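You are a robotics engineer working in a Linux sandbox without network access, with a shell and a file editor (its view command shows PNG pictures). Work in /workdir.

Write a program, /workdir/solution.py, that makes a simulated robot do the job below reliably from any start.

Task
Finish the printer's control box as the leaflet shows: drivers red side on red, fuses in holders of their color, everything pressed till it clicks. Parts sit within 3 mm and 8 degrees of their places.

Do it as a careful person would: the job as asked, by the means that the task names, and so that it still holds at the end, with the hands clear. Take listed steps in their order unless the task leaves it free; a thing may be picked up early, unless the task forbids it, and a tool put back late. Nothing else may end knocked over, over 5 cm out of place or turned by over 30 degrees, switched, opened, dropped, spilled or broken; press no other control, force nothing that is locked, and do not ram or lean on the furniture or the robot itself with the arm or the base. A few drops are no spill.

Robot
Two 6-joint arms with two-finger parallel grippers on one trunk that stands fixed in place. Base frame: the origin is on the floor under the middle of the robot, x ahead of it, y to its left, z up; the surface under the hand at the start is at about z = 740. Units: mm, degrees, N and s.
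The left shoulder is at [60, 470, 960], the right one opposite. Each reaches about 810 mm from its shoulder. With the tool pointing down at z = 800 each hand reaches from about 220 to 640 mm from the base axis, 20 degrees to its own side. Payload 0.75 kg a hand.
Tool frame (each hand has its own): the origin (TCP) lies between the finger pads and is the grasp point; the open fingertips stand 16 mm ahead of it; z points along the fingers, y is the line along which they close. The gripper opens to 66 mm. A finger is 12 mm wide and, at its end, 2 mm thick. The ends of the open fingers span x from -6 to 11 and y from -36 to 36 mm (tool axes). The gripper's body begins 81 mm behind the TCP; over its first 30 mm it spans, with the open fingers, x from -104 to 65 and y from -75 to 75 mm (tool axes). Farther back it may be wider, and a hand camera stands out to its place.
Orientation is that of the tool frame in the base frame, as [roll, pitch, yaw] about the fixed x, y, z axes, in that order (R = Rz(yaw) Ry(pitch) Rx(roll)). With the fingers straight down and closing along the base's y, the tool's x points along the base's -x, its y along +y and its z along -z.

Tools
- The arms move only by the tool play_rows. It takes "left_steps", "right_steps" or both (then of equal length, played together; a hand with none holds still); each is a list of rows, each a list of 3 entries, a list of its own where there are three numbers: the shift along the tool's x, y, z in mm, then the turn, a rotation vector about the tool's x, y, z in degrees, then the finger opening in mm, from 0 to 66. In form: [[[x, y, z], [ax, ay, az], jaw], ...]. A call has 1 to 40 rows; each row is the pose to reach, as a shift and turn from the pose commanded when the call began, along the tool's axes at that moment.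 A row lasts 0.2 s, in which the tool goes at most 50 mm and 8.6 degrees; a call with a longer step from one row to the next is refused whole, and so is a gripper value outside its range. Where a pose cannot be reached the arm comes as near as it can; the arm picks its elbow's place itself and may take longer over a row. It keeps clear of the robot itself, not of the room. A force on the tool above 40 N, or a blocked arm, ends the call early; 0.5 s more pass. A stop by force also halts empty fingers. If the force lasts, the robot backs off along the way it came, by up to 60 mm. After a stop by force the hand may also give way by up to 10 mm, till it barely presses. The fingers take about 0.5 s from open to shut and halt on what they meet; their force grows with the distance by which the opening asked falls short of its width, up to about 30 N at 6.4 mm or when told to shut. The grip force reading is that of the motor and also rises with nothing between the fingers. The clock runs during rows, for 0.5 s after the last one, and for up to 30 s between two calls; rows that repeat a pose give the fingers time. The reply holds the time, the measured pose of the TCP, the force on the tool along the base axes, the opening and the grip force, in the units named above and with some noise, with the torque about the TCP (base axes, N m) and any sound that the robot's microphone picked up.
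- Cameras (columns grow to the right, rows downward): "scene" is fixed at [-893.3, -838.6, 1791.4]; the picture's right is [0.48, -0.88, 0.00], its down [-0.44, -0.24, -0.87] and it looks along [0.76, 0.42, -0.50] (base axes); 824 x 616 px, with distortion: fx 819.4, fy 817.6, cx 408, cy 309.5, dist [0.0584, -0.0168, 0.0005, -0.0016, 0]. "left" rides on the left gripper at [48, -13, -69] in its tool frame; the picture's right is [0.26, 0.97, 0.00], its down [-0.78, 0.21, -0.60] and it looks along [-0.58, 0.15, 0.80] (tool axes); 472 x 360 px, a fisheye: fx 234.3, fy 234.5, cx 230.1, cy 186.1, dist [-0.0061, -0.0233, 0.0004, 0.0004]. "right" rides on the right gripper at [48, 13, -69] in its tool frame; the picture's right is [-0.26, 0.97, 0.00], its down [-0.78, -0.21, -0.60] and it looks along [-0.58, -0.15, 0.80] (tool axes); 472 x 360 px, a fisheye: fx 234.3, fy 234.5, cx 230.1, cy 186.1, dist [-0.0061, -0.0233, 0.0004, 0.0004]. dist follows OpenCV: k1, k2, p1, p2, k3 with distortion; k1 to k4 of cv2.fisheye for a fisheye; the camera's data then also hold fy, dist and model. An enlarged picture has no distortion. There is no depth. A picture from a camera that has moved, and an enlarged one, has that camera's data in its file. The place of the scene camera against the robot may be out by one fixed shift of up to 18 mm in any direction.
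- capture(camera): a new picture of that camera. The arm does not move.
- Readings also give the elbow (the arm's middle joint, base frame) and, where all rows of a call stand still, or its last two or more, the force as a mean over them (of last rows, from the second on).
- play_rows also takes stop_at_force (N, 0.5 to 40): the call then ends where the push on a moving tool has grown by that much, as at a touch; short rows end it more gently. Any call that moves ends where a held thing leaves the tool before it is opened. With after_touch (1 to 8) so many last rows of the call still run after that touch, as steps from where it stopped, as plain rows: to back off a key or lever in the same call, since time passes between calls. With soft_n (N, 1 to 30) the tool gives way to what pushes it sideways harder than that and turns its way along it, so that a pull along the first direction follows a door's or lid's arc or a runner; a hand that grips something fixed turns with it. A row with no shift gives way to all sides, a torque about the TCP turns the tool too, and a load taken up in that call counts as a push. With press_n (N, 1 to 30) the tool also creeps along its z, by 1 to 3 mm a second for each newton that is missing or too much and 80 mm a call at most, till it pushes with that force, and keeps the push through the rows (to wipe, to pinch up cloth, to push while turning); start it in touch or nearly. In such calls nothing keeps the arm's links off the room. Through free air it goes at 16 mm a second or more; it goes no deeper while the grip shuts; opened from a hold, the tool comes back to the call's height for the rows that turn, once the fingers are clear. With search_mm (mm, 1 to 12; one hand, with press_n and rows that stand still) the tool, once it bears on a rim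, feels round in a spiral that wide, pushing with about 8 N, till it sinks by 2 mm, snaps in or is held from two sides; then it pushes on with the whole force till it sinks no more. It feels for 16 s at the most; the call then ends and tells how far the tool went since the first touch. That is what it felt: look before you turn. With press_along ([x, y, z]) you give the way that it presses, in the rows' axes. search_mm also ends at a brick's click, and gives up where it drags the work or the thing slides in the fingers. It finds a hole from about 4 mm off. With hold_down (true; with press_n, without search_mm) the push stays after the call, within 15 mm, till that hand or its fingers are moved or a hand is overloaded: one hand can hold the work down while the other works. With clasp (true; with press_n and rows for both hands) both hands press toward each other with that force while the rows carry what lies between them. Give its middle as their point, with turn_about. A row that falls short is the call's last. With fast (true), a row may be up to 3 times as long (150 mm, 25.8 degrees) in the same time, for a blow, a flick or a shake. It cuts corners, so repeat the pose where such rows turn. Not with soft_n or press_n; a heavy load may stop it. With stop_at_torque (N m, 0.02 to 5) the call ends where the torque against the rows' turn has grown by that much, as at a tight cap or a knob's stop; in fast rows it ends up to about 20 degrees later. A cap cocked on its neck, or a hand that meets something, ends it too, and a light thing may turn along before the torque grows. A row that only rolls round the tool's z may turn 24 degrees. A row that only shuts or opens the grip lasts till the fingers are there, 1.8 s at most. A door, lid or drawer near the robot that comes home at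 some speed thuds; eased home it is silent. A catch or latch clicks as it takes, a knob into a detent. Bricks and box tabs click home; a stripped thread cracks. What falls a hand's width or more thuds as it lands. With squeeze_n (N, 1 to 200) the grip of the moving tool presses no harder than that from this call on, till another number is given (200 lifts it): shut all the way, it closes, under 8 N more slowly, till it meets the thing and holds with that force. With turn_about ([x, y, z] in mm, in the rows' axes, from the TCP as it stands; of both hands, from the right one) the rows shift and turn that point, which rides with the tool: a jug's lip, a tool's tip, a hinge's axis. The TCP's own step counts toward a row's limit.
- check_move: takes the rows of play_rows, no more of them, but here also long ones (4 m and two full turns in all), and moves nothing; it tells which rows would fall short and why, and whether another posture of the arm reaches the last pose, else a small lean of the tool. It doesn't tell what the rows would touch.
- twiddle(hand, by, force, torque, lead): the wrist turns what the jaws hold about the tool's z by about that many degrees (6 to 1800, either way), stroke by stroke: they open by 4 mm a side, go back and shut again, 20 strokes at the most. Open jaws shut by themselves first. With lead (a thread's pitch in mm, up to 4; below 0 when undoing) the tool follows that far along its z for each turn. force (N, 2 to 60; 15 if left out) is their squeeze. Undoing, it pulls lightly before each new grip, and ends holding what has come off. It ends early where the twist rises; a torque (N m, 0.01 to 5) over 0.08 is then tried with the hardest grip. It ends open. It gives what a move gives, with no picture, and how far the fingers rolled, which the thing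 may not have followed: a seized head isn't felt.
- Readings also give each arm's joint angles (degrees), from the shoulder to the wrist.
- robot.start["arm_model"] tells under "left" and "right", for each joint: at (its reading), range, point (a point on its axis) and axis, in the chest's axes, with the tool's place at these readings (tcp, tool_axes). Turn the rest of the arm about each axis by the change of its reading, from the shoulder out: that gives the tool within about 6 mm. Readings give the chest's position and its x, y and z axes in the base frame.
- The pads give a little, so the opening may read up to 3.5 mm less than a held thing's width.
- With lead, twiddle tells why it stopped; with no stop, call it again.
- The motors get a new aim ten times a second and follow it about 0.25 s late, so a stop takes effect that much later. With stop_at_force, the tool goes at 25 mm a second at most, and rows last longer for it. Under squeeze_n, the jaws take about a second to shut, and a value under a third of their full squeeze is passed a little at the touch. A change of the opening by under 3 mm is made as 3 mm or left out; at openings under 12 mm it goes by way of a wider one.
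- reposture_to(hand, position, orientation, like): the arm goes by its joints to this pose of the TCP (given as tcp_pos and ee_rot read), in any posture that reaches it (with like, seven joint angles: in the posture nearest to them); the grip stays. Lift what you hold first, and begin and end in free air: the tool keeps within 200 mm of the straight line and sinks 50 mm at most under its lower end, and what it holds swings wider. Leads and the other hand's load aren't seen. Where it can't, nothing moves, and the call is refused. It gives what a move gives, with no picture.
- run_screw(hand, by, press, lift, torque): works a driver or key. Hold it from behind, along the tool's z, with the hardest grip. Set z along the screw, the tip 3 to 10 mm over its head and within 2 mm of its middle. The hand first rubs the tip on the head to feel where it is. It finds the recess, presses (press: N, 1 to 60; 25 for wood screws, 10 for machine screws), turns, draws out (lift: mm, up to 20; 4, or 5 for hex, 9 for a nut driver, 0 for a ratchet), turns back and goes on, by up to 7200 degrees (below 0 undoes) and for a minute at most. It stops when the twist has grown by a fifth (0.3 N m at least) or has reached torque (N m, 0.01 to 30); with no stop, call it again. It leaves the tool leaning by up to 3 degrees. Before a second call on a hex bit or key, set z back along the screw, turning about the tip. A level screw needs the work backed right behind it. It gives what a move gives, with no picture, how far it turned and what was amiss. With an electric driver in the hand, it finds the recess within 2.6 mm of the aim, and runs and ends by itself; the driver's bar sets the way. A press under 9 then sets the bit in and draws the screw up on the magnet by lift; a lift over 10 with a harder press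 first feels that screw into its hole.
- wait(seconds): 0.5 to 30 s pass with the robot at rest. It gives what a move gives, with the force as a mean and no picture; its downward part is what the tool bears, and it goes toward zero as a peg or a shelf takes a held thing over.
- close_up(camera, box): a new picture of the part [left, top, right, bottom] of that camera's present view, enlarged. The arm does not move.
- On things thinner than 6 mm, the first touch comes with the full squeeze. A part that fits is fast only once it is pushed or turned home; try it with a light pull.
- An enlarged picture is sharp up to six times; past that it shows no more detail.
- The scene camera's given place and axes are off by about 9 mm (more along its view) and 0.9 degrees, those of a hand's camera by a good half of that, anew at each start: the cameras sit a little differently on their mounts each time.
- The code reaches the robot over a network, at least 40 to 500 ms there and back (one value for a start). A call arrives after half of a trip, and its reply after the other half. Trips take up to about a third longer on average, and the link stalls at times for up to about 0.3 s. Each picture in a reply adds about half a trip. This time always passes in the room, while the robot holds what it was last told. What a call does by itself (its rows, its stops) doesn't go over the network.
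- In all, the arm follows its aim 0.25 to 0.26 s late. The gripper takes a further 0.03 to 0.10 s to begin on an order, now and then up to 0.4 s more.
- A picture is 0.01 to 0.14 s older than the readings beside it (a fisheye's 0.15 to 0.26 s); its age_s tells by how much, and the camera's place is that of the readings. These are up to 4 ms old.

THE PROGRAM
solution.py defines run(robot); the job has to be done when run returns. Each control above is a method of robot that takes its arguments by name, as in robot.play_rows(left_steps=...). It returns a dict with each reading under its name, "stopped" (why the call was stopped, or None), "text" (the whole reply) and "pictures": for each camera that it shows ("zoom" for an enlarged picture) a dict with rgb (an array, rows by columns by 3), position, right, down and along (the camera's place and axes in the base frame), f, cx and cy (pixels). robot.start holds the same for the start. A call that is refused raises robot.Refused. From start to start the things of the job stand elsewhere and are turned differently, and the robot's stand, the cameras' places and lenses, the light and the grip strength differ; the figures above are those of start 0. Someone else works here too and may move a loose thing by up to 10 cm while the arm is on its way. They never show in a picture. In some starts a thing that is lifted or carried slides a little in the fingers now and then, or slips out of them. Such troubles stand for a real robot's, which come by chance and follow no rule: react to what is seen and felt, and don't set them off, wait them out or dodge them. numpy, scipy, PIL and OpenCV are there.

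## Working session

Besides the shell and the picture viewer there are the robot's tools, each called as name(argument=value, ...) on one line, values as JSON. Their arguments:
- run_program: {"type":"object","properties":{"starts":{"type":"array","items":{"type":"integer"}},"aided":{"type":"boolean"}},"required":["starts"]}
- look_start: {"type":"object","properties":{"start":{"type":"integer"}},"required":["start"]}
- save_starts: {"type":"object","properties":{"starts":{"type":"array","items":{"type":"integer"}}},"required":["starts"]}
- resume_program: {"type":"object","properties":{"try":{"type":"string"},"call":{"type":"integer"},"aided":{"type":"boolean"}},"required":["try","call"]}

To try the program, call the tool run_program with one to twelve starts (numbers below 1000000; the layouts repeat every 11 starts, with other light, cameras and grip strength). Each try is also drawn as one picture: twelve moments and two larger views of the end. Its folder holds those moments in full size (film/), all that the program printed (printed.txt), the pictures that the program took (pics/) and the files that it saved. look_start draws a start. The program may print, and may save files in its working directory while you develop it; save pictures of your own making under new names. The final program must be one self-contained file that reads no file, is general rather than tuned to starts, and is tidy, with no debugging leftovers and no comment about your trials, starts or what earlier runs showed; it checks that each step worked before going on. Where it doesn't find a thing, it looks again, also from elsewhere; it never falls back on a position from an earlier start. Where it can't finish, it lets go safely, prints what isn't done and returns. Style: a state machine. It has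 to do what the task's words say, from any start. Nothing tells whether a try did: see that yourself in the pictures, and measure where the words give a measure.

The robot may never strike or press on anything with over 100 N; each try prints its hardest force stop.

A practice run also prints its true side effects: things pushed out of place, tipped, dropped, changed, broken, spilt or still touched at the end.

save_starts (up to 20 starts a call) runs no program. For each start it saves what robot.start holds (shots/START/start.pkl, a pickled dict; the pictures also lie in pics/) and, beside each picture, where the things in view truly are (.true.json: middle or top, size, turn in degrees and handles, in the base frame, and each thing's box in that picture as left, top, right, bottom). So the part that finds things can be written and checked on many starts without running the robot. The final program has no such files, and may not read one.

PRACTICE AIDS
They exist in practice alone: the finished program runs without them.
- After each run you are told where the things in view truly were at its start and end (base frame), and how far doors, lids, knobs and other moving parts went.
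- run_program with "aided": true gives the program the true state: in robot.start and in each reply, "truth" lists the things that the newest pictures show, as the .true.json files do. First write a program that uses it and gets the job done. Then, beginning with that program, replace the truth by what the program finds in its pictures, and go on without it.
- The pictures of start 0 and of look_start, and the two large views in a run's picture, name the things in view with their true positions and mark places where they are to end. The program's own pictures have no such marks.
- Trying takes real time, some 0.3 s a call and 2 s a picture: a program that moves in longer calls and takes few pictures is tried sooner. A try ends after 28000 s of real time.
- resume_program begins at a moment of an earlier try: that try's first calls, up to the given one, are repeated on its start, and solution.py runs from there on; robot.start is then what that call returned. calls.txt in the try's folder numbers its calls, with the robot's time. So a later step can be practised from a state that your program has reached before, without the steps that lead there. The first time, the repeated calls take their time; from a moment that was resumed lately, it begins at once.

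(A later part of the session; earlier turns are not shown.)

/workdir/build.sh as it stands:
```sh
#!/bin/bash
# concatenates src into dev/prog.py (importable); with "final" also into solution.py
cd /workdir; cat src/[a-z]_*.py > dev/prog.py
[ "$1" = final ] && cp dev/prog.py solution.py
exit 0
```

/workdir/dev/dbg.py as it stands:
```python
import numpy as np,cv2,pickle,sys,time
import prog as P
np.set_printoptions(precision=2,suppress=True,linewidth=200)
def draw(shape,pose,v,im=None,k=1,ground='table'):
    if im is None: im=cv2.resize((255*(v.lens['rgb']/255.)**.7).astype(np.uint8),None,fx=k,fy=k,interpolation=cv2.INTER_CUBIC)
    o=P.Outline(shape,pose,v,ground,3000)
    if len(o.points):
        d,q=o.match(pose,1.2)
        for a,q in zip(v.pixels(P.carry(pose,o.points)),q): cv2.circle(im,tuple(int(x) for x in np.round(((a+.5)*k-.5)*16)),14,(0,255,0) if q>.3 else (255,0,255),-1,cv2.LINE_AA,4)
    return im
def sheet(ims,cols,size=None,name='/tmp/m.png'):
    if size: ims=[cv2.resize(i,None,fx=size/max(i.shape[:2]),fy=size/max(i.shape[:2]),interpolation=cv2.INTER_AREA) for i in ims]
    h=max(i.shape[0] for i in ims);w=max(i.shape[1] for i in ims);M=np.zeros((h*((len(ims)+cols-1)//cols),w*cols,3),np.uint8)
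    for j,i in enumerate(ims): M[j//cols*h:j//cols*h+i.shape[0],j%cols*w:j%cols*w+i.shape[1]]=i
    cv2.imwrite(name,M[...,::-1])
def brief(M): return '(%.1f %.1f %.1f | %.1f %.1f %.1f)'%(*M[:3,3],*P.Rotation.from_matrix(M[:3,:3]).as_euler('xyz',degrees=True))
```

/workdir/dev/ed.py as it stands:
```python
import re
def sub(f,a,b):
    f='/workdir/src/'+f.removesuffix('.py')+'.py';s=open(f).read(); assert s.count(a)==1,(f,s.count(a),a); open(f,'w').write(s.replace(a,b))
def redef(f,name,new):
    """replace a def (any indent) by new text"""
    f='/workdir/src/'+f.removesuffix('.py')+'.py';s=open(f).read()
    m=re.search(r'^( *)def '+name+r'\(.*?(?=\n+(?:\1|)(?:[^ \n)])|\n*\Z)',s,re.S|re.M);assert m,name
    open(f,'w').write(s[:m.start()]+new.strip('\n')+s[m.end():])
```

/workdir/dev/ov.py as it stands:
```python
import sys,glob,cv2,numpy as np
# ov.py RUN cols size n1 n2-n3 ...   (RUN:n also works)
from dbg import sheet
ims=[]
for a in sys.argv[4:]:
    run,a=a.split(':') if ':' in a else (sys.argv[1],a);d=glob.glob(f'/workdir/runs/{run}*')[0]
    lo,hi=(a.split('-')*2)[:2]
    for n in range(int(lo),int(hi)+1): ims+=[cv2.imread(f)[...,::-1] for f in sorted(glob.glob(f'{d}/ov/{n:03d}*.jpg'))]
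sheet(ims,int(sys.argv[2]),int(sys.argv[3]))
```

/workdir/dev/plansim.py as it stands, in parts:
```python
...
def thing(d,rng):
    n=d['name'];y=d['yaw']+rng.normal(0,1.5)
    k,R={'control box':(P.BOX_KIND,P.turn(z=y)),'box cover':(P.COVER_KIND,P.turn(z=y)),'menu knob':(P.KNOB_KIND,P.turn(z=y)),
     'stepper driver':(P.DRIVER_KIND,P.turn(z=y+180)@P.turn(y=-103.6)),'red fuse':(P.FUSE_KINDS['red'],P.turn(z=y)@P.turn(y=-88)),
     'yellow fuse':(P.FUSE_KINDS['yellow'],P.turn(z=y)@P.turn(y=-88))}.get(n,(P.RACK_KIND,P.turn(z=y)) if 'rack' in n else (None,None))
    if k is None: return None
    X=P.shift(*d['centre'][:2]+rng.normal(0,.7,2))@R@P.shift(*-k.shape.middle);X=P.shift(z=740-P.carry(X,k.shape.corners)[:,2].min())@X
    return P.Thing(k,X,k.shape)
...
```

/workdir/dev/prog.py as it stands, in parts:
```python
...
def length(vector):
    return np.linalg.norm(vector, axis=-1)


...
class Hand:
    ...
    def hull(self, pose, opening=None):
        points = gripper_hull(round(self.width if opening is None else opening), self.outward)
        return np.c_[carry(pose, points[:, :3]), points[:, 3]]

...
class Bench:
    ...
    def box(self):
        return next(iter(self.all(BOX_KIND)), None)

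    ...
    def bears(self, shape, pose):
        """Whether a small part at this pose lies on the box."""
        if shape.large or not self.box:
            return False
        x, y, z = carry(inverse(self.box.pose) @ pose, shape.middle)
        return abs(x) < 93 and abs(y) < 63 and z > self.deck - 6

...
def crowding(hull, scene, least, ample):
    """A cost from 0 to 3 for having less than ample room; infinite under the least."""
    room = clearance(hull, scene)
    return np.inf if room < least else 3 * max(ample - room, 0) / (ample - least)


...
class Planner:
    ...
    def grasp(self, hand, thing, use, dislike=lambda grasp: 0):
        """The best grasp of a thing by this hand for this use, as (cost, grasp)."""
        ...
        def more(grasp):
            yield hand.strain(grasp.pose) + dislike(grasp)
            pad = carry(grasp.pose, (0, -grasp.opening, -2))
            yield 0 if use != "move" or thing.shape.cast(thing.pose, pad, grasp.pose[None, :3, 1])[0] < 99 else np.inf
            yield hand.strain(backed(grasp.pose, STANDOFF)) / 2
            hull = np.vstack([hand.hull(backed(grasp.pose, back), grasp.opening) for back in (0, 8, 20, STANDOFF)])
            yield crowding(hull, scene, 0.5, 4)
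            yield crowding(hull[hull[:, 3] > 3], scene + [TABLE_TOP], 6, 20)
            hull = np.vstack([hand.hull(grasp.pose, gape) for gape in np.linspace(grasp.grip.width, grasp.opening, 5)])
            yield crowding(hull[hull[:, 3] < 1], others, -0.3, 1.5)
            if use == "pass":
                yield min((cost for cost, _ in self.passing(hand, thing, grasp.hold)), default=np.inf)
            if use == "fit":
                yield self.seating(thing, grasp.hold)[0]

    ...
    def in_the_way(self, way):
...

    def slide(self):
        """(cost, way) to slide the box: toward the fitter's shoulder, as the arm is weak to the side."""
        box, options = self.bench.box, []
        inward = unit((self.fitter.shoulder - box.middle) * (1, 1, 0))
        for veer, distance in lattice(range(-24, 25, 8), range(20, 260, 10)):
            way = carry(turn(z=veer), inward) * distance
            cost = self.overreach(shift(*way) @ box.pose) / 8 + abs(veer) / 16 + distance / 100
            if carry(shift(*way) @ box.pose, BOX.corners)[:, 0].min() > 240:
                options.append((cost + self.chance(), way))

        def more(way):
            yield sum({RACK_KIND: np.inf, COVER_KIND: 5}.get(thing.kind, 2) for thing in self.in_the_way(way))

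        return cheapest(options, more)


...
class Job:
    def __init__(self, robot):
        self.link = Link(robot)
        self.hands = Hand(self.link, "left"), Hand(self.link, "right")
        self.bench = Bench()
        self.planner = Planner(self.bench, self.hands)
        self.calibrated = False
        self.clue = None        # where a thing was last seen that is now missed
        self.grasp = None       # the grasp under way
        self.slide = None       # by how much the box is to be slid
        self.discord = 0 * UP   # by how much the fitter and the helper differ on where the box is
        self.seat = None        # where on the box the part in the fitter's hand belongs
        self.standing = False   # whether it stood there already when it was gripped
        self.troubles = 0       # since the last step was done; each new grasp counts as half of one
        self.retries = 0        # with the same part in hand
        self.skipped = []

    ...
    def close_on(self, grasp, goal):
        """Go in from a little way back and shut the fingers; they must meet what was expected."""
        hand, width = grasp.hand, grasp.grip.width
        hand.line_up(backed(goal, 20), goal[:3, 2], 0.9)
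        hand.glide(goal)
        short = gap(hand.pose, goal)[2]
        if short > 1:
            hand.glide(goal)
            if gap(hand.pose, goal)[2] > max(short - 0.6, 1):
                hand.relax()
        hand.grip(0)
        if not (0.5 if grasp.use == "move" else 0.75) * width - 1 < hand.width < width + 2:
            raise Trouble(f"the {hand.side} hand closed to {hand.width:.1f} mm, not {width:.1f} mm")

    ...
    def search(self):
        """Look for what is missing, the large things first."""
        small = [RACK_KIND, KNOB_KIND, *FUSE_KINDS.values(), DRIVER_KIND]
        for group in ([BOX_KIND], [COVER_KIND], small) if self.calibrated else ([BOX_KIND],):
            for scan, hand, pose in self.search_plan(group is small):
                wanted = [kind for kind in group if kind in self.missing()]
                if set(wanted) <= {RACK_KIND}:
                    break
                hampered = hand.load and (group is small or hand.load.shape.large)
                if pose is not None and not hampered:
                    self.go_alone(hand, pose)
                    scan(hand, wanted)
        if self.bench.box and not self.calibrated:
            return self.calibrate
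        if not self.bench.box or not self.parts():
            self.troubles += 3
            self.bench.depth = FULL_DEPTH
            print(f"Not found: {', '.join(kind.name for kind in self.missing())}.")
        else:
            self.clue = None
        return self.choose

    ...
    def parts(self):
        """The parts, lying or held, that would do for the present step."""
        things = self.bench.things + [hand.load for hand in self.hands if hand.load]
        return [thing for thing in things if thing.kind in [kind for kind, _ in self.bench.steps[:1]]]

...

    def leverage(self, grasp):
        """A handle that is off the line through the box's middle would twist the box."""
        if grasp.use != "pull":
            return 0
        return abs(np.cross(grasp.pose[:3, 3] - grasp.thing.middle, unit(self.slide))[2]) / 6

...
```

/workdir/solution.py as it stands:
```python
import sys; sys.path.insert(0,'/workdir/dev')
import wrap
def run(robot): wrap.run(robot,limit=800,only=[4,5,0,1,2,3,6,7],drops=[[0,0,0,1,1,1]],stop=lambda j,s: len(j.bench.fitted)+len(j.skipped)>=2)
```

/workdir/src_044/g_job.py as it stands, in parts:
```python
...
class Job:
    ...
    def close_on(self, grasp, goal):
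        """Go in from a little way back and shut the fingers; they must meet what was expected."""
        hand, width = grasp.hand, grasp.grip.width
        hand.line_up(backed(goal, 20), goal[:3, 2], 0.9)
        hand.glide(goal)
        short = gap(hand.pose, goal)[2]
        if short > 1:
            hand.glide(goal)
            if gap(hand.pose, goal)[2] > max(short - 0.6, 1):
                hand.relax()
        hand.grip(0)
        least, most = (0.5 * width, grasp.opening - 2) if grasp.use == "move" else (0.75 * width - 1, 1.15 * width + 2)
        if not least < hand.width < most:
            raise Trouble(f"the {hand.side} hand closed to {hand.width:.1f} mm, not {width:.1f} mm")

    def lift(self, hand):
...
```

run_program(starts=[101,102,103,104,105,106,107,108,109,110,111], aided=true)

```text
start 101: the program ran to its end; ended at 1206 s after 493 calls; force stops 0; side effects: none; picture: runs/045_start101/film.png
truly, at the start (base frame, mm): control box middle [547.0, 0.0, 784.0], turned -90.0 degrees; stepper driver middle [581.0, -128.0, 747.0], turned 20.0 degrees; stepper driver middle [310.0, 141.0, 747.0], turned -142.0 degrees; stepper driver middle [361.0, 56.0, 747.0], turned -167.0 degrees; stepper driver middle [622.0, 125.0, 747.0], turned 121.0 degrees; red fuse middle [613.0, 270.0, 743.0], turned -52.0 degrees; yellow fuse middle [478.0, 201.0, 743.0], turned 172.0 degrees; box cover middle [546.0, -393.0, 768.0], turned -96.0 degrees; menu knob middle [345.0, 0.0, 749.0], turned 99.0 degrees
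truly, at the end (base frame, mm): control box middle [415.0, -158.0, 784.0], turned -103.0 degrees; stepper driver middle [310.0, 141.0, 747.0], turned -142.0 degrees; stepper driver middle [361.0, 56.0, 747.0], turned -167.0 degrees; stepper driver middle [622.0, 125.0, 747.0], turned 121.0 degrees; red fuse middle [425.0, -209.0, 798.0], turned -104.0 degrees; yellow fuse middle [392.0, 132.0, 743.0], turned -108.0 degrees; box cover middle [546.0, -393.0, 768.0], turned -96.0 degrees; menu knob middle [345.0, 0.0, 749.0], turned 99.0 degrees; fuse rack middle [647.0, 205.0, 746.0], turned -90.0 degrees
c131 align: the right hand has lost the red fuse
c191 align: the right hand has lost the red fuse
c257 align: the right hand has lost the red fuse
c369 align: the right hand has lost the yellow fuse
c382 pick: the right hand closed to 22.4 mm, not 18.4 mm
c392 pick: the right hand closed to 22.4 mm, not 18.4 mm
c402 pick: the right hand closed to 22.4 mm, not 18.4 mm
c412 pick: the right hand closed to 22.4 mm, not 18.4 mm
c424 pick: the right hand closed to 22.4 mm, not 18.4 mm
c435 pick: the right hand closed to 22.4 mm, not 18.4 mm
c446 pick: the right hand closed to 22.4 mm, not 18.4 mm
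c456 pick: the right hand closed to 22.4 mm, not 18.4 mm
c469 pick: the right hand closed to 22.4 mm, not 18.4 mm
end c493 left 7 real 1898

start 102: the program ran to its end; ended at 1585 s after 607 calls; force stops 0; side effects: none; picture: runs/045_start102/film.png
truly, at the start (base frame, mm): control box middle [531.0, -99.0, 784.0], turned 75.0 degrees; stepper driver middle [401.0, 172.0, 747.0], turned -53.0 degrees; stepper driver middle [379.0, -76.0, 747.0], turned -139.0 degrees; stepper driver middle [336.0, 53.0, 747.0], turned 111.0 degrees; stepper driver middle [417.0, 50.0, 747.0], turned 153.0 degrees; red fuse middle [580.0, -232.0, 743.0], turned 111.0 degrees; yellow fuse middle [421.0, 105.0, 743.0], turned 110.0 degrees; box cover middle [530.0, -371.0, 768.0], turned -25.0 degrees; menu knob middle [371.0, -156.0, 749.0], turned 95.0 degrees; fuse rack middle [647.0, 105.0, 746.0], turned -90.0 degrees
truly, at the end (base frame, mm): control box middle [364.0, -137.0, 784.0], turned 82.0 degrees; stepper driver middle [401.0, 172.0, 747.0], turned -53.0 degrees; stepper driver middle [276.0, -25.0, 747.0], turned -168.0 degrees; stepper driver middle [331.0, 58.0, 747.0], turned 83.0 degrees; stepper driver middle [417.0, 50.0, 747.0], turned 153.0 degrees; red fuse middle [348.0, -87.0, 798.0], turned -101.0 degrees; yellow fuse middle [376.0, 31.0, 743.0], turned 118.0 degrees; box cover middle [530.0, -371.0, 768.0], turned -25.0 degrees; menu knob middle [320.0, -327.0, 749.0], turned 59.0 degrees; fuse rack middle [647.0, 105.0, 746.0], turned -90.0 degrees
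c177 align: the right hand has lost the red fuse
c232 align: the right hand has lost the red fuse
c290 align: the right hand has lost the red fuse
c399 align: the right hand has lost the yellow fuse
c433 align: the right hand has lost the yellow fuse
c447 pick: the left hand closed to 22.2 mm, not 18.4 mm
c454 pick: the box has come in the way
c472 pick: the left hand closed to 22.2 mm, not 18.4 mm
c484 pick: the left hand closed to 22.2 mm, not 18.4 mm
c497 pick: the left hand closed to 22.2 mm, not 18.4 mm
c507 pick: the left hand closed to 22.2 mm, not 18.4 mm
c522 pick: the yellow fuse does not come up
c606 align: the right hand has lost the yellow fuse
end c607 left 7 real 2420

start 103: the program ran to its end; ended at 1614 s after 687 calls; force stops 0; side effects: none; picture: runs/045_start103/film.png
truly, at the start (base frame, mm): control box middle [555.0, -6.0, 784.0], turned -7.0 degrees; stepper driver middle [585.0, 391.0, 747.0], turned 8.0 degrees; stepper driver middle [470.0, 272.0, 747.0], turned 56.0 degrees; stepper driver middle [392.0, 126.0, 747.0], turned -59.0 degrees; stepper driver middle [453.0, 120.0, 747.0], turned 126.0 degrees; red fuse middle [492.0, 318.0, 743.0], turned -119.0 degrees; yellow fuse middle [581.0, 220.0, 743.0], turned 45.0 degrees; box cover middle [553.0, -211.0, 768.0], turned -102.0 degrees; menu knob middle [408.0, -92.0, 749.0], turned 123.0 degrees
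truly, at the end (base frame, mm): control box middle [309.0, -103.0, 784.0], turned 42.0 degrees; stepper driver middle [585.0, 391.0, 747.0], turned 8.0 degrees; stepper driver middle [470.0, 272.0, 747.0], turned 56.0 degrees; stepper driver middle [392.0, 126.0, 747.0], turned -59.0 degrees; stepper driver middle [453.0, 120.0, 747.0], turned 126.0 degrees; red fuse middle [329.0, -55.0, 798.0], turned 39.0 degrees; yellow fuse middle [345.0, -40.0, 798.0], turned -140.0 degrees; box cover middle [570.0, -332.0, 768.0], turned -173.0 degrees; menu knob middle [335.0, -290.0, 749.0], turned 123.0 degrees; fuse rack middle [647.0, 257.0, 746.0], turned -90.0 degrees
c159 align: the right hand has lost the red fuse
c217 align: the right hand has lost the red fuse
c273 align: the right hand has lost the red fuse
c303 pick: the red fuse is not where it was
c391 align: the right hand has lost the yellow fuse
c444 pick: the left hand closed to 0.0 mm, not 18.4 mm
c448 pick: the yellow fuse is not where it was
c455 search: the box is not where it was
c532 align: the right hand has lost the yellow fuse
c608 align: the right hand has lost the yellow fuse
end c687 left 6 real 2528

start 104: the program ran to its end; ended at 1016 s after 452 calls; force stops 0; side effects: none; picture: runs/045_start104/film.png
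truly, at the start (base frame, mm): control box middle [477.0, 75.0, 784.0], turned -99.0 degrees; stepper driver middle [628.0, 420.0, 747.0], turned 148.0 degrees; stepper driver middle [587.0, 378.0, 747.0], turned 83.0 degrees; stepper driver middle [388.0, 380.0, 747.0], turned -20.0 degrees; stepper driver middle [612.0, 127.0, 747.0], turned 103.0 degrees; red fuse middle [631.0, 56.0, 743.0], turned 109.0 degrees; yellow fuse middle [616.0, 258.0, 743.0], turned -94.0 degrees; box cover middle [525.0, -168.0, 768.0], turned -77.0 degrees; menu knob middle [280.0, -39.0, 749.0], turned -115.0 degrees; fuse rack middle [647.0, 305.0, 746.0], turned -90.0 degrees
truly, at the end (base frame, mm): control box middle [396.0, -152.0, 784.0], turned -99.0 degrees; stepper driver middle [628.0, 420.0, 747.0], turned 148.0 degrees; stepper driver middle [587.0, 378.0, 747.0], turned 83.0 degrees; stepper driver middle [388.0, 380.0, 747.0], turned -20.0 degrees; stepper driver middle [612.0, 127.0, 747.0], turned 103.0 degrees; yellow fuse middle [406.0, -224.0, 798.0], turned 84.0 degrees; box cover middle [550.0, -268.0, 768.0], turned -117.0 degrees; menu knob middle [280.0, -39.0, 749.0], turned -115.0 degrees
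c121 pick: the left hand closed to 20.7 mm, not 18.4 mm
c132 pick: the left hand closed to 20.6 mm, not 18.4 mm
c144 pick: the left hand closed to 20.4 mm, not 18.4 mm
c154 pick: the left hand closed to 20.5 mm, not 18.4 mm
c187 align: the right hand has lost the red fuse
c243 align: the right hand has lost the red fuse
c298 align: the right hand has lost the red fuse
c362 Not found: red fuse.
c373 pick: the left hand closed to 23.3 mm, not 18.4 mm
end c452 left 7 real 1525

start 105: the program ran to its end; ended at 1304 s after 513 calls; force stops 0; side effects: none; picture: runs/045_start105/film.png
truly, at the start (base frame, mm): control box middle [391.0, -71.0, 784.0], turned -35.0 degrees; stepper driver middle [512.0, 93.0, 747.0], turned 105.0 degrees; stepper driver middle [464.0, 201.0, 747.0], turned 63.0 degrees; stepper driver middle [551.0, 108.0, 747.0], turned -177.0 degrees; stepper driver middle [554.0, 177.0, 747.0], turned -151.0 degrees; red fuse middle [562.0, 30.0, 743.0], turned -40.0 degrees; yellow fuse middle [465.0, 77.0, 743.0], turned -103.0 degrees; box cover middle [647.0, -108.0, 768.0], turned 99.0 degrees; menu knob middle [448.0, -246.0, 749.0], turned 59.0 degrees
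truly, at the end (base frame, mm): control box middle [390.0, -69.0, 784.0], turned -32.0 degrees; stepper driver middle [512.0, 93.0, 747.0], turned 105.0 degrees; stepper driver middle [464.0, 201.0, 747.0], turned 63.0 degrees; stepper driver middle [551.0, 108.0, 747.0], turned -177.0 degrees; stepper driver middle [554.0, 177.0, 747.0], turned -151.0 degrees; red fuse middle [441.0, -75.0, 798.0], turned -33.0 degrees; yellow fuse middle [460.0, -87.0, 798.0], turned -33.0 degrees; box cover middle [647.0, -108.0, 768.0], turned 99.0 degrees; menu knob middle [448.0, -246.0, 749.0], turned 59.0 degrees; fuse rack middle [647.0, 205.0, 746.0], turned -90.0 degrees; leaflet middle [859.0, 26.0, 873.0], turned -92.0 degrees
c116 align: the right hand has lost the red fuse
c175 align: the right hand has lost the red fuse
c190 pick: the right hand closed to 20.7 mm, not 18.4 mm
c244 align: the right hand has lost the red fuse
c362 align: the right hand has lost the yellow fuse
c417 align: the right hand has lost the yellow fuse
c453 align: the right hand has lost the yellow fuse
end c513 left 6 real 2002

start 106: the program ran to its end; ended at 1386 s after 590 calls; force stops 0; side effects: none; picture: runs/045_start106/film.png
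truly, at the start (base frame, mm): control box middle [596.0, 125.0, 784.0], turned 160.0 degrees; stepper driver middle [524.0, -8.0, 747.0], turned -109.0 degrees; stepper driver middle [401.0, 171.0, 747.0], turned -122.0 degrees; stepper driver middle [524.0, 338.0, 747.0], turned 165.0 degrees; stepper driver middle [627.0, 328.0, 747.0], turned -164.0 degrees; red fuse middle [670.0, 422.0, 743.0], turned 114.0 degrees; yellow fuse middle [564.0, 290.0, 743.0], turned -96.0 degrees; box cover middle [599.0, -141.0, 768.0], turned 4.0 degrees; menu knob middle [472.0, -72.0, 749.0], turned 0.0 degrees
truly, at the end (base frame, mm): control box middle [450.0, 223.0, 784.0], turned 160.0 degrees; stepper driver middle [524.0, -8.0, 747.0], turned -109.0 degrees; stepper driver middle [329.0, -11.0, 747.0], turned -90.0 degrees; stepper driver middle [524.0, 338.0, 747.0], turned 165.0 degrees; stepper driver middle [627.0, 328.0, 747.0], turned -164.0 degrees; red fuse middle [398.0, 220.0, 798.0], turned -20.0 degrees; yellow fuse middle [378.0, 227.0, 798.0], turned 161.0 degrees; box cover middle [599.0, -141.0, 768.0], turned 4.0 degrees; menu knob middle [472.0, -72.0, 749.0], turned 0.0 degrees; fuse rack middle [697.0, 305.0, 746.0], turned -90.0 degrees
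c163 align: the left hand has lost the red fuse
c219 align: the left hand has lost the red fuse
c271 align: the left hand has lost the red fuse
c402 align: the left hand has lost the yellow fuse
c460 align: the left hand has lost the yellow fuse
c515 align: the left hand has lost the yellow fuse
end c590 left 6 real 2236

start 107: the program ran to its end; ended at 1365 s after 567 calls; force stops 0; side effects: none; picture: runs/045_start107/film.png
truly, at the start (base frame, mm): control box middle [538.0, 22.0, 784.0], turned 7.0 degrees; stepper driver middle [444.0, 215.0, 747.0], turned 54.0 degrees; stepper driver middle [531.0, 205.0, 747.0], turned 87.0 degrees; stepper driver middle [344.0, 87.0, 747.0], turned -130.0 degrees; stepper driver middle [544.0, 155.0, 747.0], turned -30.0 degrees; red fuse middle [637.0, 197.0, 743.0], turned -52.0 degrees; yellow fuse middle [493.0, 140.0, 743.0], turned 21.0 degrees; box cover middle [510.0, -222.0, 768.0], turned -103.0 degrees; menu knob middle [326.0, -43.0, 749.0], turned -67.0 degrees
truly, at the end (base frame, mm): control box middle [384.0, -149.0, 784.0], turned 3.0 degrees; stepper driver middle [444.0, 215.0, 747.0], turned 54.0 degrees; stepper driver middle [531.0, 205.0, 747.0], turned 87.0 degrees; stepper driver middle [344.0, 87.0, 747.0], turned -130.0 degrees; stepper driver middle [544.0, 155.0, 747.0], turned -30.0 degrees; red fuse middle [430.0, -125.0, 798.0], turned 2.0 degrees; yellow fuse middle [452.0, -123.0, 798.0], turned 1.0 degrees; box cover middle [515.0, -308.0, 768.0], turned -151.0 degrees; menu knob middle [329.0, -288.0, 749.0], turned -128.0 degrees; fuse rack middle [647.0, 305.0, 746.0], turned -90.0 degrees; leaflet middle [836.0, 11.0, 873.0], turned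 -91.0 degrees
c165 align: the right hand has lost the red fuse
c226 align: the right hand has lost the red fuse
c281 align: the right hand has lost the red fuse
c395 align: the right hand has lost the yellow fuse
c462 align: the right hand has lost the yellow fuse
c490 pick: the yellow fuse is not where it was
c524 align: the right hand has lost the yellow fuse
end c567 left 6 real 2198

start 108: the program ran to its end; ended at 1568 s after 671 calls; force stops 0; side effects: none; picture: runs/045_start108/film.png
truly, at the start (base frame, mm): control box middle [568.0, -65.0, 784.0], turned -53.0 degrees; stepper driver middle [554.0, 107.0, 747.0], turned -141.0 degrees; stepper driver middle [312.0, 98.0, 747.0], turned -93.0 degrees; stepper driver middle [538.0, 211.0, 747.0], turned 18.0 degrees; stepper driver middle [615.0, 234.0, 747.0], turned -65.0 degrees; red fuse middle [426.0, 42.0, 743.0], turned 123.0 degrees; yellow fuse middle [479.0, 143.0, 743.0], turned -136.0 degrees; box cover middle [581.0, -317.0, 768.0], turned -106.0 degrees; menu knob middle [403.0, -240.0, 749.0], turned 122.0 degrees; fuse rack middle [647.0, 155.0, 746.0], turned -90.0 degrees
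truly, at the end (base frame, mm): control box middle [379.0, -100.0, 784.0], turned -57.0 degrees; stepper driver middle [554.0, 107.0, 747.0], turned -141.0 degrees; stepper driver middle [312.0, 98.0, 747.0], turned -93.0 degrees; stepper driver middle [538.0, 211.0, 747.0], turned 18.0 degrees; stepper driver middle [615.0, 234.0, 747.0], turned -65.0 degrees; red fuse middle [423.0, -127.0, 799.0], turned -53.0 degrees; yellow fuse middle [435.0, -146.0, 798.0], turned -58.0 degrees; box cover middle [581.0, -317.0, 768.0], turned -106.0 degrees; menu knob middle [338.0, -321.0, 749.0], turned 117.0 degrees; fuse rack middle [647.0, 155.0, 746.0], turned -90.0 degrees; leaflet middle [860.0, -112.0, 873.0], turned -95.0 degrees
c137 align: the right hand has lost the red fuse
c194 align: the right hand has lost the red fuse
c210 pick: the right hand closed to 20.5 mm, not 18.4 mm
c222 pick: the right hand closed to 22.0 mm, not 18.4 mm
c278 align: the right hand has lost the red fuse
c420 align: the right hand has lost the yellow fuse
c448 align: the right hand has lost the yellow fuse
c482 pick: the yellow fuse is not where it was
c560 align: the right hand has lost the yellow fuse
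c577 pick: the left hand closed to 0.0 mm, not 18.4 mm
c582 pick: the yellow fuse is not where it was
c591 pick: the yellow fuse is not where it was
end c671 left 6 real 2437

start 109: the program ran to its end; ended at 1348 s after 554 calls; force stops 0; side effects: none; picture: runs/045_start109/film.png
truly, at the start (base frame, mm): control box middle [631.0, -68.0, 784.0], turned 17.0 degrees; stepper driver middle [329.0, -42.0, 747.0], turned -98.0 degrees; stepper driver middle [325.0, -95.0, 747.0], turned -15.0 degrees; stepper driver middle [483.0, 88.0, 747.0], turned 104.0 degrees; stepper driver middle [533.0, 131.0, 747.0], turned 84.0 degrees; red fuse middle [510.0, 172.0, 743.0], turned -149.0 degrees; yellow fuse middle [419.0, 162.0, 743.0], turned -81.0 degrees; box cover middle [540.0, -425.0, 768.0], turned -154.0 degrees; menu knob middle [496.0, -257.0, 749.0], turned -147.0 degrees; fuse rack middle [647.0, 105.0, 746.0], turned -90.0 degrees
truly, at the end (base frame, mm): control box middle [439.0, -214.0, 784.0], turned 15.0 degrees; stepper driver middle [329.0, -42.0, 747.0], turned -98.0 degrees; stepper driver middle [325.0, -95.0, 747.0], turned -15.0 degrees; stepper driver middle [483.0, 88.0, 747.0], turned 104.0 degrees; stepper driver middle [533.0, 131.0, 747.0], turned 84.0 degrees; red fuse middle [478.0, -180.0, 798.0], turned -164.0 degrees; yellow fuse middle [500.0, -175.0, 798.0], turned -164.0 degrees; box cover middle [540.0, -425.0, 768.0], turned -154.0 degrees; menu knob middle [438.0, -339.0, 749.0], turned 108.0 degrees; fuse rack middle [647.0, 105.0, 746.0], turned -90.0 degrees; leaflet middle [859.0, -79.0, 873.0], turned -90.0 degrees
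c117 align: the right hand has lost the red fuse
c174 align: the right hand has lost the red fuse
c230 align: the right hand has lost the red fuse
c338 align: the right hand has lost the yellow fuse
c399 align: the right hand has lost the yellow fuse
c455 align: the right hand has lost the yellow fuse
c493 pick: the left hand closed to 0.0 mm, not 18.4 mm
c497 pick: the yellow fuse is not where it was
end c554 left 6 real 2026

start 110: the program ran to its end; ended at 1486 s after 611 calls; force stops 0; side effects: none; picture: runs/045_start110/film.png
truly, at the start (base frame, mm): control box middle [620.0, -102.0, 784.0], turned 90.0 degrees; stepper driver middle [300.0, 68.0, 747.0], turned -118.0 degrees; stepper driver middle [480.0, 91.0, 747.0], turned 145.0 degrees; stepper driver middle [496.0, -108.0, 747.0], turned 156.0 degrees; stepper driver middle [422.0, -118.0, 747.0], turned -45.0 degrees; red fuse middle [593.0, 170.0, 743.0], turned -141.0 degrees; yellow fuse middle [495.0, 133.0, 743.0], turned -180.0 degrees; box cover middle [550.0, -367.0, 768.0], turned 28.0 degrees; menu knob middle [428.0, -229.0, 749.0], turned -43.0 degrees; fuse rack middle [647.0, 105.0, 746.0], turned -90.0 degrees
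truly, at the end (base frame, mm): control box middle [415.0, -200.0, 784.0], turned 86.0 degrees; stepper driver middle [300.0, 68.0, 747.0], turned -118.0 degrees; stepper driver middle [480.0, 91.0, 747.0], turned 145.0 degrees; stepper driver middle [394.0, 74.0, 747.0], turned -137.0 degrees; stepper driver middle [296.0, -9.0, 747.0], turned 55.0 degrees; red fuse middle [396.0, -152.0, 798.0], turned -96.0 degrees; yellow fuse middle [398.0, -130.0, 798.0], turned -96.0 degrees; box cover middle [550.0, -367.0, 768.0], turned 28.0 degrees; menu knob middle [385.0, -376.0, 749.0], turned -62.0 degrees; fuse rack middle [647.0, 105.0, 746.0], turned -90.0 degrees
c85 pick: the driver is not where it was
c157 align: the right hand has lost the red fuse
c205 hand_over: the red fuse can't be handed over as it is held
c207 hand_over: the red fuse can't be handed over as it is held
c249 align: the right hand has lost the red fuse
c310 align: the right hand has lost the red fuse
c418 align: the right hand has lost the yellow fuse
c480 align: the right hand has lost the yellow fuse
c557 align: the right hand has lost the yellow fuse
end c611 left 6 real 2281

start 111: the program ran to its end; ended at 1414 s after 531 calls; force stops 0; side effects: none; picture: runs/045_start111/film.png
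truly, at the start (base frame, mm): control box middle [394.0, -30.0, 784.0], turned 90.0 degrees; stepper driver middle [464.0, 196.0, 747.0], turned -76.0 degrees; stepper driver middle [472.0, 132.0, 747.0], turned 112.0 degrees; stepper driver middle [674.0, 122.0, 747.0], turned 80.0 degrees; stepper driver middle [533.0, -23.0, 747.0], turned -67.0 degrees; red fuse middle [533.0, -72.0, 743.0], turned -3.0 degrees; yellow fuse middle [295.0, 82.0, 743.0], turned -165.0 degrees; box cover middle [557.0, -236.0, 768.0], turned -174.0 degrees; menu knob middle [536.0, 97.0, 749.0], turned 33.0 degrees; fuse rack middle [647.0, 205.0, 746.0], turned -90.0 degrees
truly, at the end (base frame, mm): control box middle [327.0, -104.0, 784.0], turned 94.0 degrees; stepper driver middle [464.0, 196.0, 747.0], turned -76.0 degrees; stepper driver middle [472.0, 132.0, 747.0], turned 112.0 degrees; stepper driver middle [674.0, 122.0, 747.0], turned 80.0 degrees; stepper driver middle [533.0, -23.0, 747.0], turned -67.0 degrees; red fuse middle [301.0, -58.0, 798.0], turned 91.0 degrees; yellow fuse middle [300.0, -36.0, 798.0], turned -90.0 degrees; box cover middle [557.0, -236.0, 768.0], turned -174.0 degrees; menu knob middle [536.0, 97.0, 749.0], turned 33.0 degrees; fuse rack middle [647.0, 205.0, 746.0], turned -90.0 degrees
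c130 align: the right hand has lost the red fuse
c165 align: the right hand has lost the red fuse
c181 pick: the left hand closed to 0.0 mm, not 18.4 mm
c186 pick: the red fuse is not where it was
c226 align: the right hand has lost the red fuse
c354 align: the right hand has lost the yellow fuse
c363 pick: the yellow fuse is not where it was
c381 hand_over: the yellow fuse can't be handed over as it is held
c384 hand_over: the yellow fuse can't be handed over as it is held
c430 align: the right hand has lost the yellow fuse
c469 align: the right hand has lost the yellow fuse
end c531 left 6 real 2235
```

```bash
cd /workdir; f=runs/045_start101/log.txt; n=$(grep -n "closed to 22" $f | head -1 | cut -d: -f1); sed -n "$((n-22)),$((n+14))p" $f | grep -v "CHOOSE\|RECOVER\|^PLAN\|look_out" | cut -c1-150
```

```text
!! align: the right hand has lost the yellow fuse
SEARCH c370 t908 real1445
   #98 c373 inspect BOX+ 0.76 (423.0 -155.8 739.1 | 0.2 -0.2 -99.6)
   #99 c374 identify FUSEy 0.37 (439.2 -221.3 795.2 | 179.4 1.4 -99.3)
   #100 c374 identify FUSEy 0.67 (439.2 -215.0 788.3 | -0.1 -46.3 80.6)
   plan right move yellow fuse (438.3 -217.3 794.6 | 179.9 -8.0 80.5) tilt 8 skew 0 w 18.4 32.4 slide None
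PICK c374 t917 real1461
   #101 c376 inspect BOX+ 0.74 (423.2 -157.7 740.0 | 0.4 0.8 -99.8)
   #102 c377 inspect FUSEy 0.49 (438.1 -218.1 791.3 | 1.4 -45.8 79.0)
   #103 c377 identify FUSEy 0.31 (437.8 -219.4 789.7 | 0.1 4.3 -99.2)
   #104 c377 identify FUSEy 0.30 (438.3 -218.4 796.0 | 177.6 -27.0 -98.9)
   line_up c379 right miss [ 0.1 -0.   0.7 -0.1  0.   0.1]
   glide miss [-1.   0.4 -1.7] dq [-1 -3  1 -1  1  1]
   glide miss [-3.1 -1.9  2.2] dq [-1  2  2  0  3 -1]
   TRUE red fuse [ 434. -206.  798.] yaw -100.0 tilt 0
   TRUE yellow fuse [ 433. -217.  793.] yaw -99.0 tilt 47
   close_on failed c382 right miss [-3.1 -2.4  2.4  0.5 -0.6 -0.2] w 22.4 F [-0.5  0.   6.4] op 32
!! pick: the right hand closed to 22.4 mm, not 18.4 mm
   plan right move yellow fuse (437.8 -220.4 793.3 | 179.0 8.0 -100.1) tilt 8 skew 0 w 18.4 32.4 slide None
PICK c385 t949 real1503
   #105 c387 inspect BOX+ 0.77 (422.6 -153.4 740.6 | 0.0 0.5 -99.5)
   #106 c388 inspect FUSEy 0.67 (435.0 -212.9 791.5 | 0.6 -46.9 80.3)
   #107 c388 identify FUSEy 0.37 (432.0 -221.9 799.8 | -0.7 13.0 -99.2)
   #108 c388 identify FUSEy 0.67 (435.1 -212.8 791.4 | 0.4 -46.9 80.4)
   line_up c390 right miss [ 0.1 -0.5 -0.1  0.2  0.   0.1]
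   glide miss [1.4 3.4 0.8] dq [ 1  0  2  1  6 -6]
   TRUE red fuse [ 433. -206.  798.] yaw -100.0 tilt 0
   close_on failed c392 right miss [ 1.7  1.8  0.5 -0.5  0.3 -0.5] w 22.4 F [-1.2 -2.2  4.8] op 32
```

```bash
cd /workdir; f=runs/045_start102/log.txt; n=$(grep -n "closed to 22" $f | head -1 | cut -d: -f1); sed -n "$((n-18)),$((n+12))p" $f | grep -v "CHOOSE\|RECOVER\|^PLAN" | cut -c1-150
```

```text
SEARCH c434 t1121 real1717
   #129 c437 inspect BOX+ 0.77 (377.1 -141.6 739.3 | -0.2 0.2 80.2)
   #130 c438 identify FUSEy 0.44 (367.7 -72.4 795.3 | -135.5 -85.8 -146.2)
   #131 c438 identify FUSEy 0.56 (366.8 -75.0 798.3 | 168.0 35.5 69.7)
   plan left pass yellow fuse (366.9 -78.3 795.0 | 170.2 7.9 87.3) tilt 13 skew 12 w 18.4 36.4 slide None
PICK c438 t1130 real1736
   #132 c441 inspect BOX+ 0.64 (375.8 -141.5 740.8 | 0.1 0.0 80.3)
   #133 c442 inspect FUSEy 0.44 (364.3 -76.1 802.4 | 171.6 41.0 78.3)
   #134 c442 identify FUSEy 0.61 (366.7 -75.2 795.7 | 172.4 -82.2 -92.9)
   #135 c442 identify FUSEy 0.65 (366.7 -75.4 795.9 | -177.7 78.6 82.5)
   look_out c443 0.00/0 0.00/1
   line_up c445 left miss [-0.5  0.1 -0.3 -0.1 -0.1 -0.4]
   glide miss [ 1.2 -0.9  1.5] dq [-1  2 -1  3  2  0]
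   TRUE yellow fuse [362. -79. 795.] yaw 81.0 tilt 99
   close_on failed c447 left miss [ 1.2 -1.6  2.   0.4  0.5  0.2] w 22.2 F [-7.5 11.   2.5] op 32
!! pick: the left hand closed to 22.2 mm, not 18.4 mm
   plan left pass yellow fuse (365.6 -80.6 795.8 | -178.8 32.0 80.2) tilt 32 skew 0 w 18.4 32.4 slide None
PICK c450 t1171 real1793
   #136 c452 inspect BOX+ 0.64 (376.4 -142.1 740.6 | -0.2 0.3 80.2)
   #137 c453 inspect FUSEy 0.60 (366.9 -75.3 796.2 | 177.5 -80.1 -98.5)
   #138 c453 identify FUSEy 0.56 (365.1 -87.1 795.0 | 21.6 -84.7 -118.6)
   #139 c453 identify FUSEy 0.60 (367.0 -75.1 796.3 | 177.7 -80.0 -98.7)
   look_out c454 -0.66/0 0.50/9
!! pick: the box has come in the way
```

```bash
cd /workdir/dev; python3 ov.py 045_start101 3 420 100 102 106; cp /tmp/m.png /tmp/m1.png; python3 ov.py 045_start102 3 420 131 135 137; python3 -c "
import cv2,numpy as np
a,b=cv2.imread('/tmp/m1.png'),cv2.imread('/tmp/m.png');cv2.imwrite('/tmp/m.png',np.vstack([a,b]))"
```

```text
(no output)
```

View /tmp/m.png

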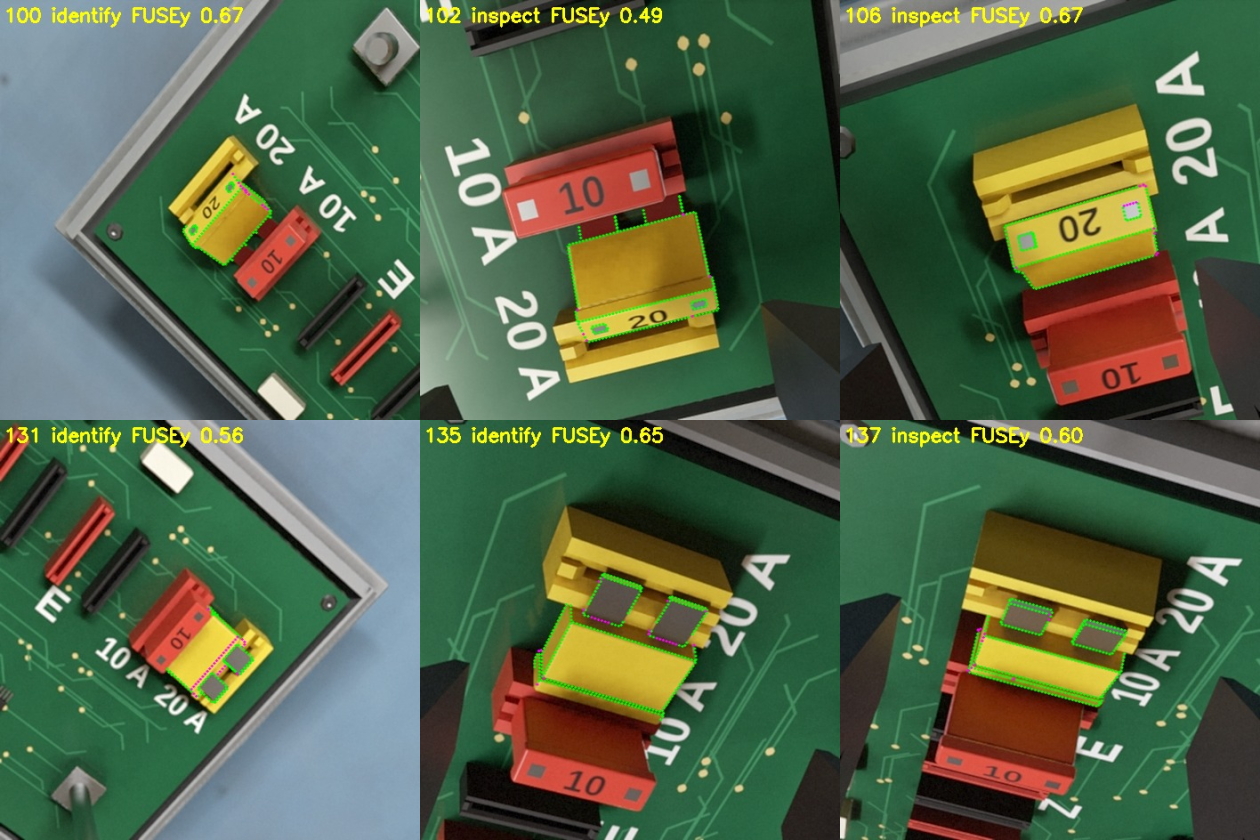

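```bash
cd /workdir; f=runs/045_start104/log.txt; n=$(grep -n "closed to 20" $f | head -1 | cut -d: -f1); sed -n "$((n-9)),$((n+3))p" $f | grep -v "CHOOSE\|RECOVER\|^PLAN\|look_out" | cut -c1-150; echo ...; n=$(grep -n "Not found" $f | head -1 | cut -d: -f1); sed -n "$((n-24)),$((n+16))p" $f | grep -v "CHOOSE\|RECOVER\|^PLAN\|look_out" | cut -c1-130
```

```text
   plan left pass red fuse (633.0 54.6 743.7 | -177.0 40.0 136.1) tilt 40 skew 24 w 18.4 40.4 slide None
PICK c110 t232 real436
   #47 c113 inspect FUSEr 0.57 (630.4 57.6 743.9 | 9.9 -89.2 99.9)
   #48 c113 identify FUSEr 0.59 (630.4 58.0 743.7 | 7.9 -87.2 100.4)
   line_up c118 left miss [ 0.6 -0.4  0.5 -0.   0.1 -0.4]
   glide miss [-1.   0.  -1.1] dq [-1 -2  0 10  1 -6]
   glide miss [-3.5 -0.8 -0.8] dq [-1 -1 -1 -3 -3  3]
   close_on failed c121 left miss [-3.3 -0.7 -0.7 -0.  -0.5  0.2] w 20.7 F [-4.2  2.5  2.7] op 40
!! pick: the left hand closed to 20.7 mm, not 18.4 mm
...
   line_up c285 right miss [-0.1  0.8  1.  -0.1 -0.1  0.2]
   TRUE red fuse [419. 107. 796.] yaw -96.0 tilt 45
   glide miss [-0.   0.   0.3] dq [-1  2 -4 -1  4  1]
   close_on c287 right miss [-0.3  0.1  0.6 -0.   0.1 -0.1] w 5.0 F [-1.3 -2.6  1.5] op 22
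   TRUE red fuse [418. 108. 796.] yaw -96.0 tilt 45
   #81 c290 measure_hold FUSEr 0.57 (419.0 109.9 794.8 | -2.3 -44.8 84.0)
   measure_hold (-0.2 -0.0 4.2 | -180.0 0.3 90.5) w 5.0
OFFER c290 t660 real1037
   TRUE red fuse [ 407. -202.  846.] yaw -98.0 tilt 1
   TRUE red fuse [ 407. -203.  845.] yaw -98.0 tilt 1
   #82 c294 inspect BOX+ 0.61 (395.4 -152.6 740.9 | 0.1 -0.2 -98.7)
ALIGN c294 t676 real1060
   TRUE red fuse [ 409. -201.  823.] yaw -99.0 tilt 1
   line_up c295 right miss [ 0.2 -0.4 -0.1 -0.1  0.   0.2]
   INJECT drop red fuse [0.9 1.2] z 22
   TRUE red fuse [ 463. -203.  749.] yaw -8.0 tilt 88
!! align: the right hand has lost the red fuse
SEARCH c299 t687 real1072
   #83 c302 inspect BOX+ 0.80 (395.9 -153.4 740.1 | -0.4 -0.1 -98.6)
   #84 c307 inspect BOX+ 0.67 (395.8 -152.8 740.5 | 0.1 -0.3 -98.8)
   #85 c337 identify FUSEr 0.16 (450.8 -194.6 743.8 | -2.3 -88.5 -141.2)
   #86 c337 identify FUSEr 0.16 (454.9 -200.2 746.4 | 85.9 57.1 123.9)
!! Not found: red fuse.
SEARCH c362 t810 real1234
   plan left pass yellow fuse (617.4 262.1 742.3 | 179.2 16.0 -117.8) tilt 16 skew 24 w 18.4 40.4 slide None
PICK c362 t810 real1235
   #87 c364 inspect FUSEy 0.68 (616.3 256.6 742.7 | -21.9 -87.2 -70.9)
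   #88 c364 identify FUSEy 0.68 (616.3 256.6 742.7 | -21.1 -87.2 -71.6)
   #89 c364 identify FUSEy 0.68 (616.3 256.5 742.8 | -24.8 -87.0 -67.9)
   line_up c370 left miss [ 0.2  0.5  0.3 -0.  -0.  -0.3]
   glide miss [-0.4  1.3 -2.7] dq [-1 -3  1  0 -1 -2]
   glide miss [-0.6  1.1 -2. ] dq [-1 -2  1  1 -1  2]
   TRUE yellow fuse [618. 257. 743.] yaw -87.0 tilt 88
   close_on failed c373 left miss [-0.8  1.1 -1.8 -0.2 -0.   0.4] w 23.3 F [-8.5  3.3  4.1] op 40
!! pick: the left hand closed to 23.3 mm, not 18.4 mm
```

```bash
cd /workdir/dev; python3 - <<'E'
from ed import *
sub('g_job',"""        if not (0.5 if grasp.use == "move" else 0.75) * width - 1 < hand.width < width + 2:""",
"""        least, most = (0.5 * width, grasp.opening - 2) if grasp.use == "move" else (0.75 * width - 1, 1.15 * width + 2)
        if self.bench.bears(grasp.thing.shape, grasp.thing.pose):
            most = width + 2    # any wider, and the fingers have caught one of the box's own fittings
        if not least < hand.width < most:""")
sub('f_plan',"yield crowding(hull[hull[:, 3] < 1], others, -0.3, 1.5)","yield 3 * crowding(hull[hull[:, 3] < 1], others, -0.3, 3)")
sub('f_plan',"""    def slide(self):""","""    def slide(self, least=20):""")
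sub('f_plan',"range(20, 260, 10)","range(least, 260, 10)")
sub('g_job',"""        if self.bench.box and not self.calibrated:
            return self.calibrate
        if not self.bench.box or not self.parts():
""","""        box, clue = self.bench.box, self.clue
        if box and not self.calibrated:
            return self.calibrate
        if not box or not self.parts():
""")
sub('g_job',"""            self.clue = None
        return self.choose
""","""            self.clue = None
        by_the_box = box and clue is not None and length((clue - box.middle)[:2]) < 160
        return self.make_room if by_the_box and self.troubles > 3.5 and not self.holder else self.choose
""")
sub('g_job',"""    def leverage(self, grasp):""",'''    def make_room(self):
        """A part that can't be seen or gripped may lie close behind the box, so slide the box off a little."""
        planner = self.planner
        self.slide = planner.slide(least=50)[1]
        if self.slide is None or planner.in_the_way(self.slide):
            return self.choose
        self.grasp = planner.grasp(planner.fitter, self.bench.box, "pull", self.leverage)[1]
        return self.pick if self.grasp else self.choose

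    def leverage(self, grasp):''')
E
cd ..; ./build.sh; awk 'length>120' dev/prog.py; ls runs/045_start104/marks | sort -n | tr '\n' ' '; grep -n "^[A-Z_]* c" runs/045_start101/log.txt | sed -n '/c370/,/c385/p'; grep -n "^[A-Z_]* c" runs/045_start102/log.txt | sed -n '/c434/,/c450/p'
```

```text
0.pkl 8.pkl 13.pkl 30.pkl 76.pkl 88.pkl 97.pkl 105.pkl 110.pkl 121.pkl 124.pkl 132.pkl 135.pkl 144.pkl 147.pkl 154.pkl 157.pkl 168.pkl 179.pkl 183.pkl 187.pkl 188.pkl 192.pkl 202.pkl 212.pkl 226.pkl 235.pkl 239.pkl 243.pkl 244.pkl 250.pkl 261.pkl 271.pkl 281.pkl 290.pkl 294.pkl 298.pkl 299.pkl 362.pkl 373.pkl 376.pkl 389.pkl 399.pkl 412.pkl 424.pkl 428.pkl 445.pkl 448.pkl 452.pkl 355:CHOOSE c370 t908 real1445
356:SEARCH c370 t908 real1445
360:CHOOSE c374 t917 real1459
361:PLAN c374 t917 real1459
363:PICK c374 t917 real1461
376:RECOVER c382 t943 real1494
377:CHOOSE c385 t949 real1501
449:CHOOSE c434 t1121 real1717
450:SEARCH c434 t1121 real1717
454:CHOOSE c438 t1130 real1733
455:PLAN c438 t1130 real1733
457:PICK c438 t1130 real1736
468:RECOVER c447 t1165 real1783
469:CHOOSE c450 t1171 real1791
```

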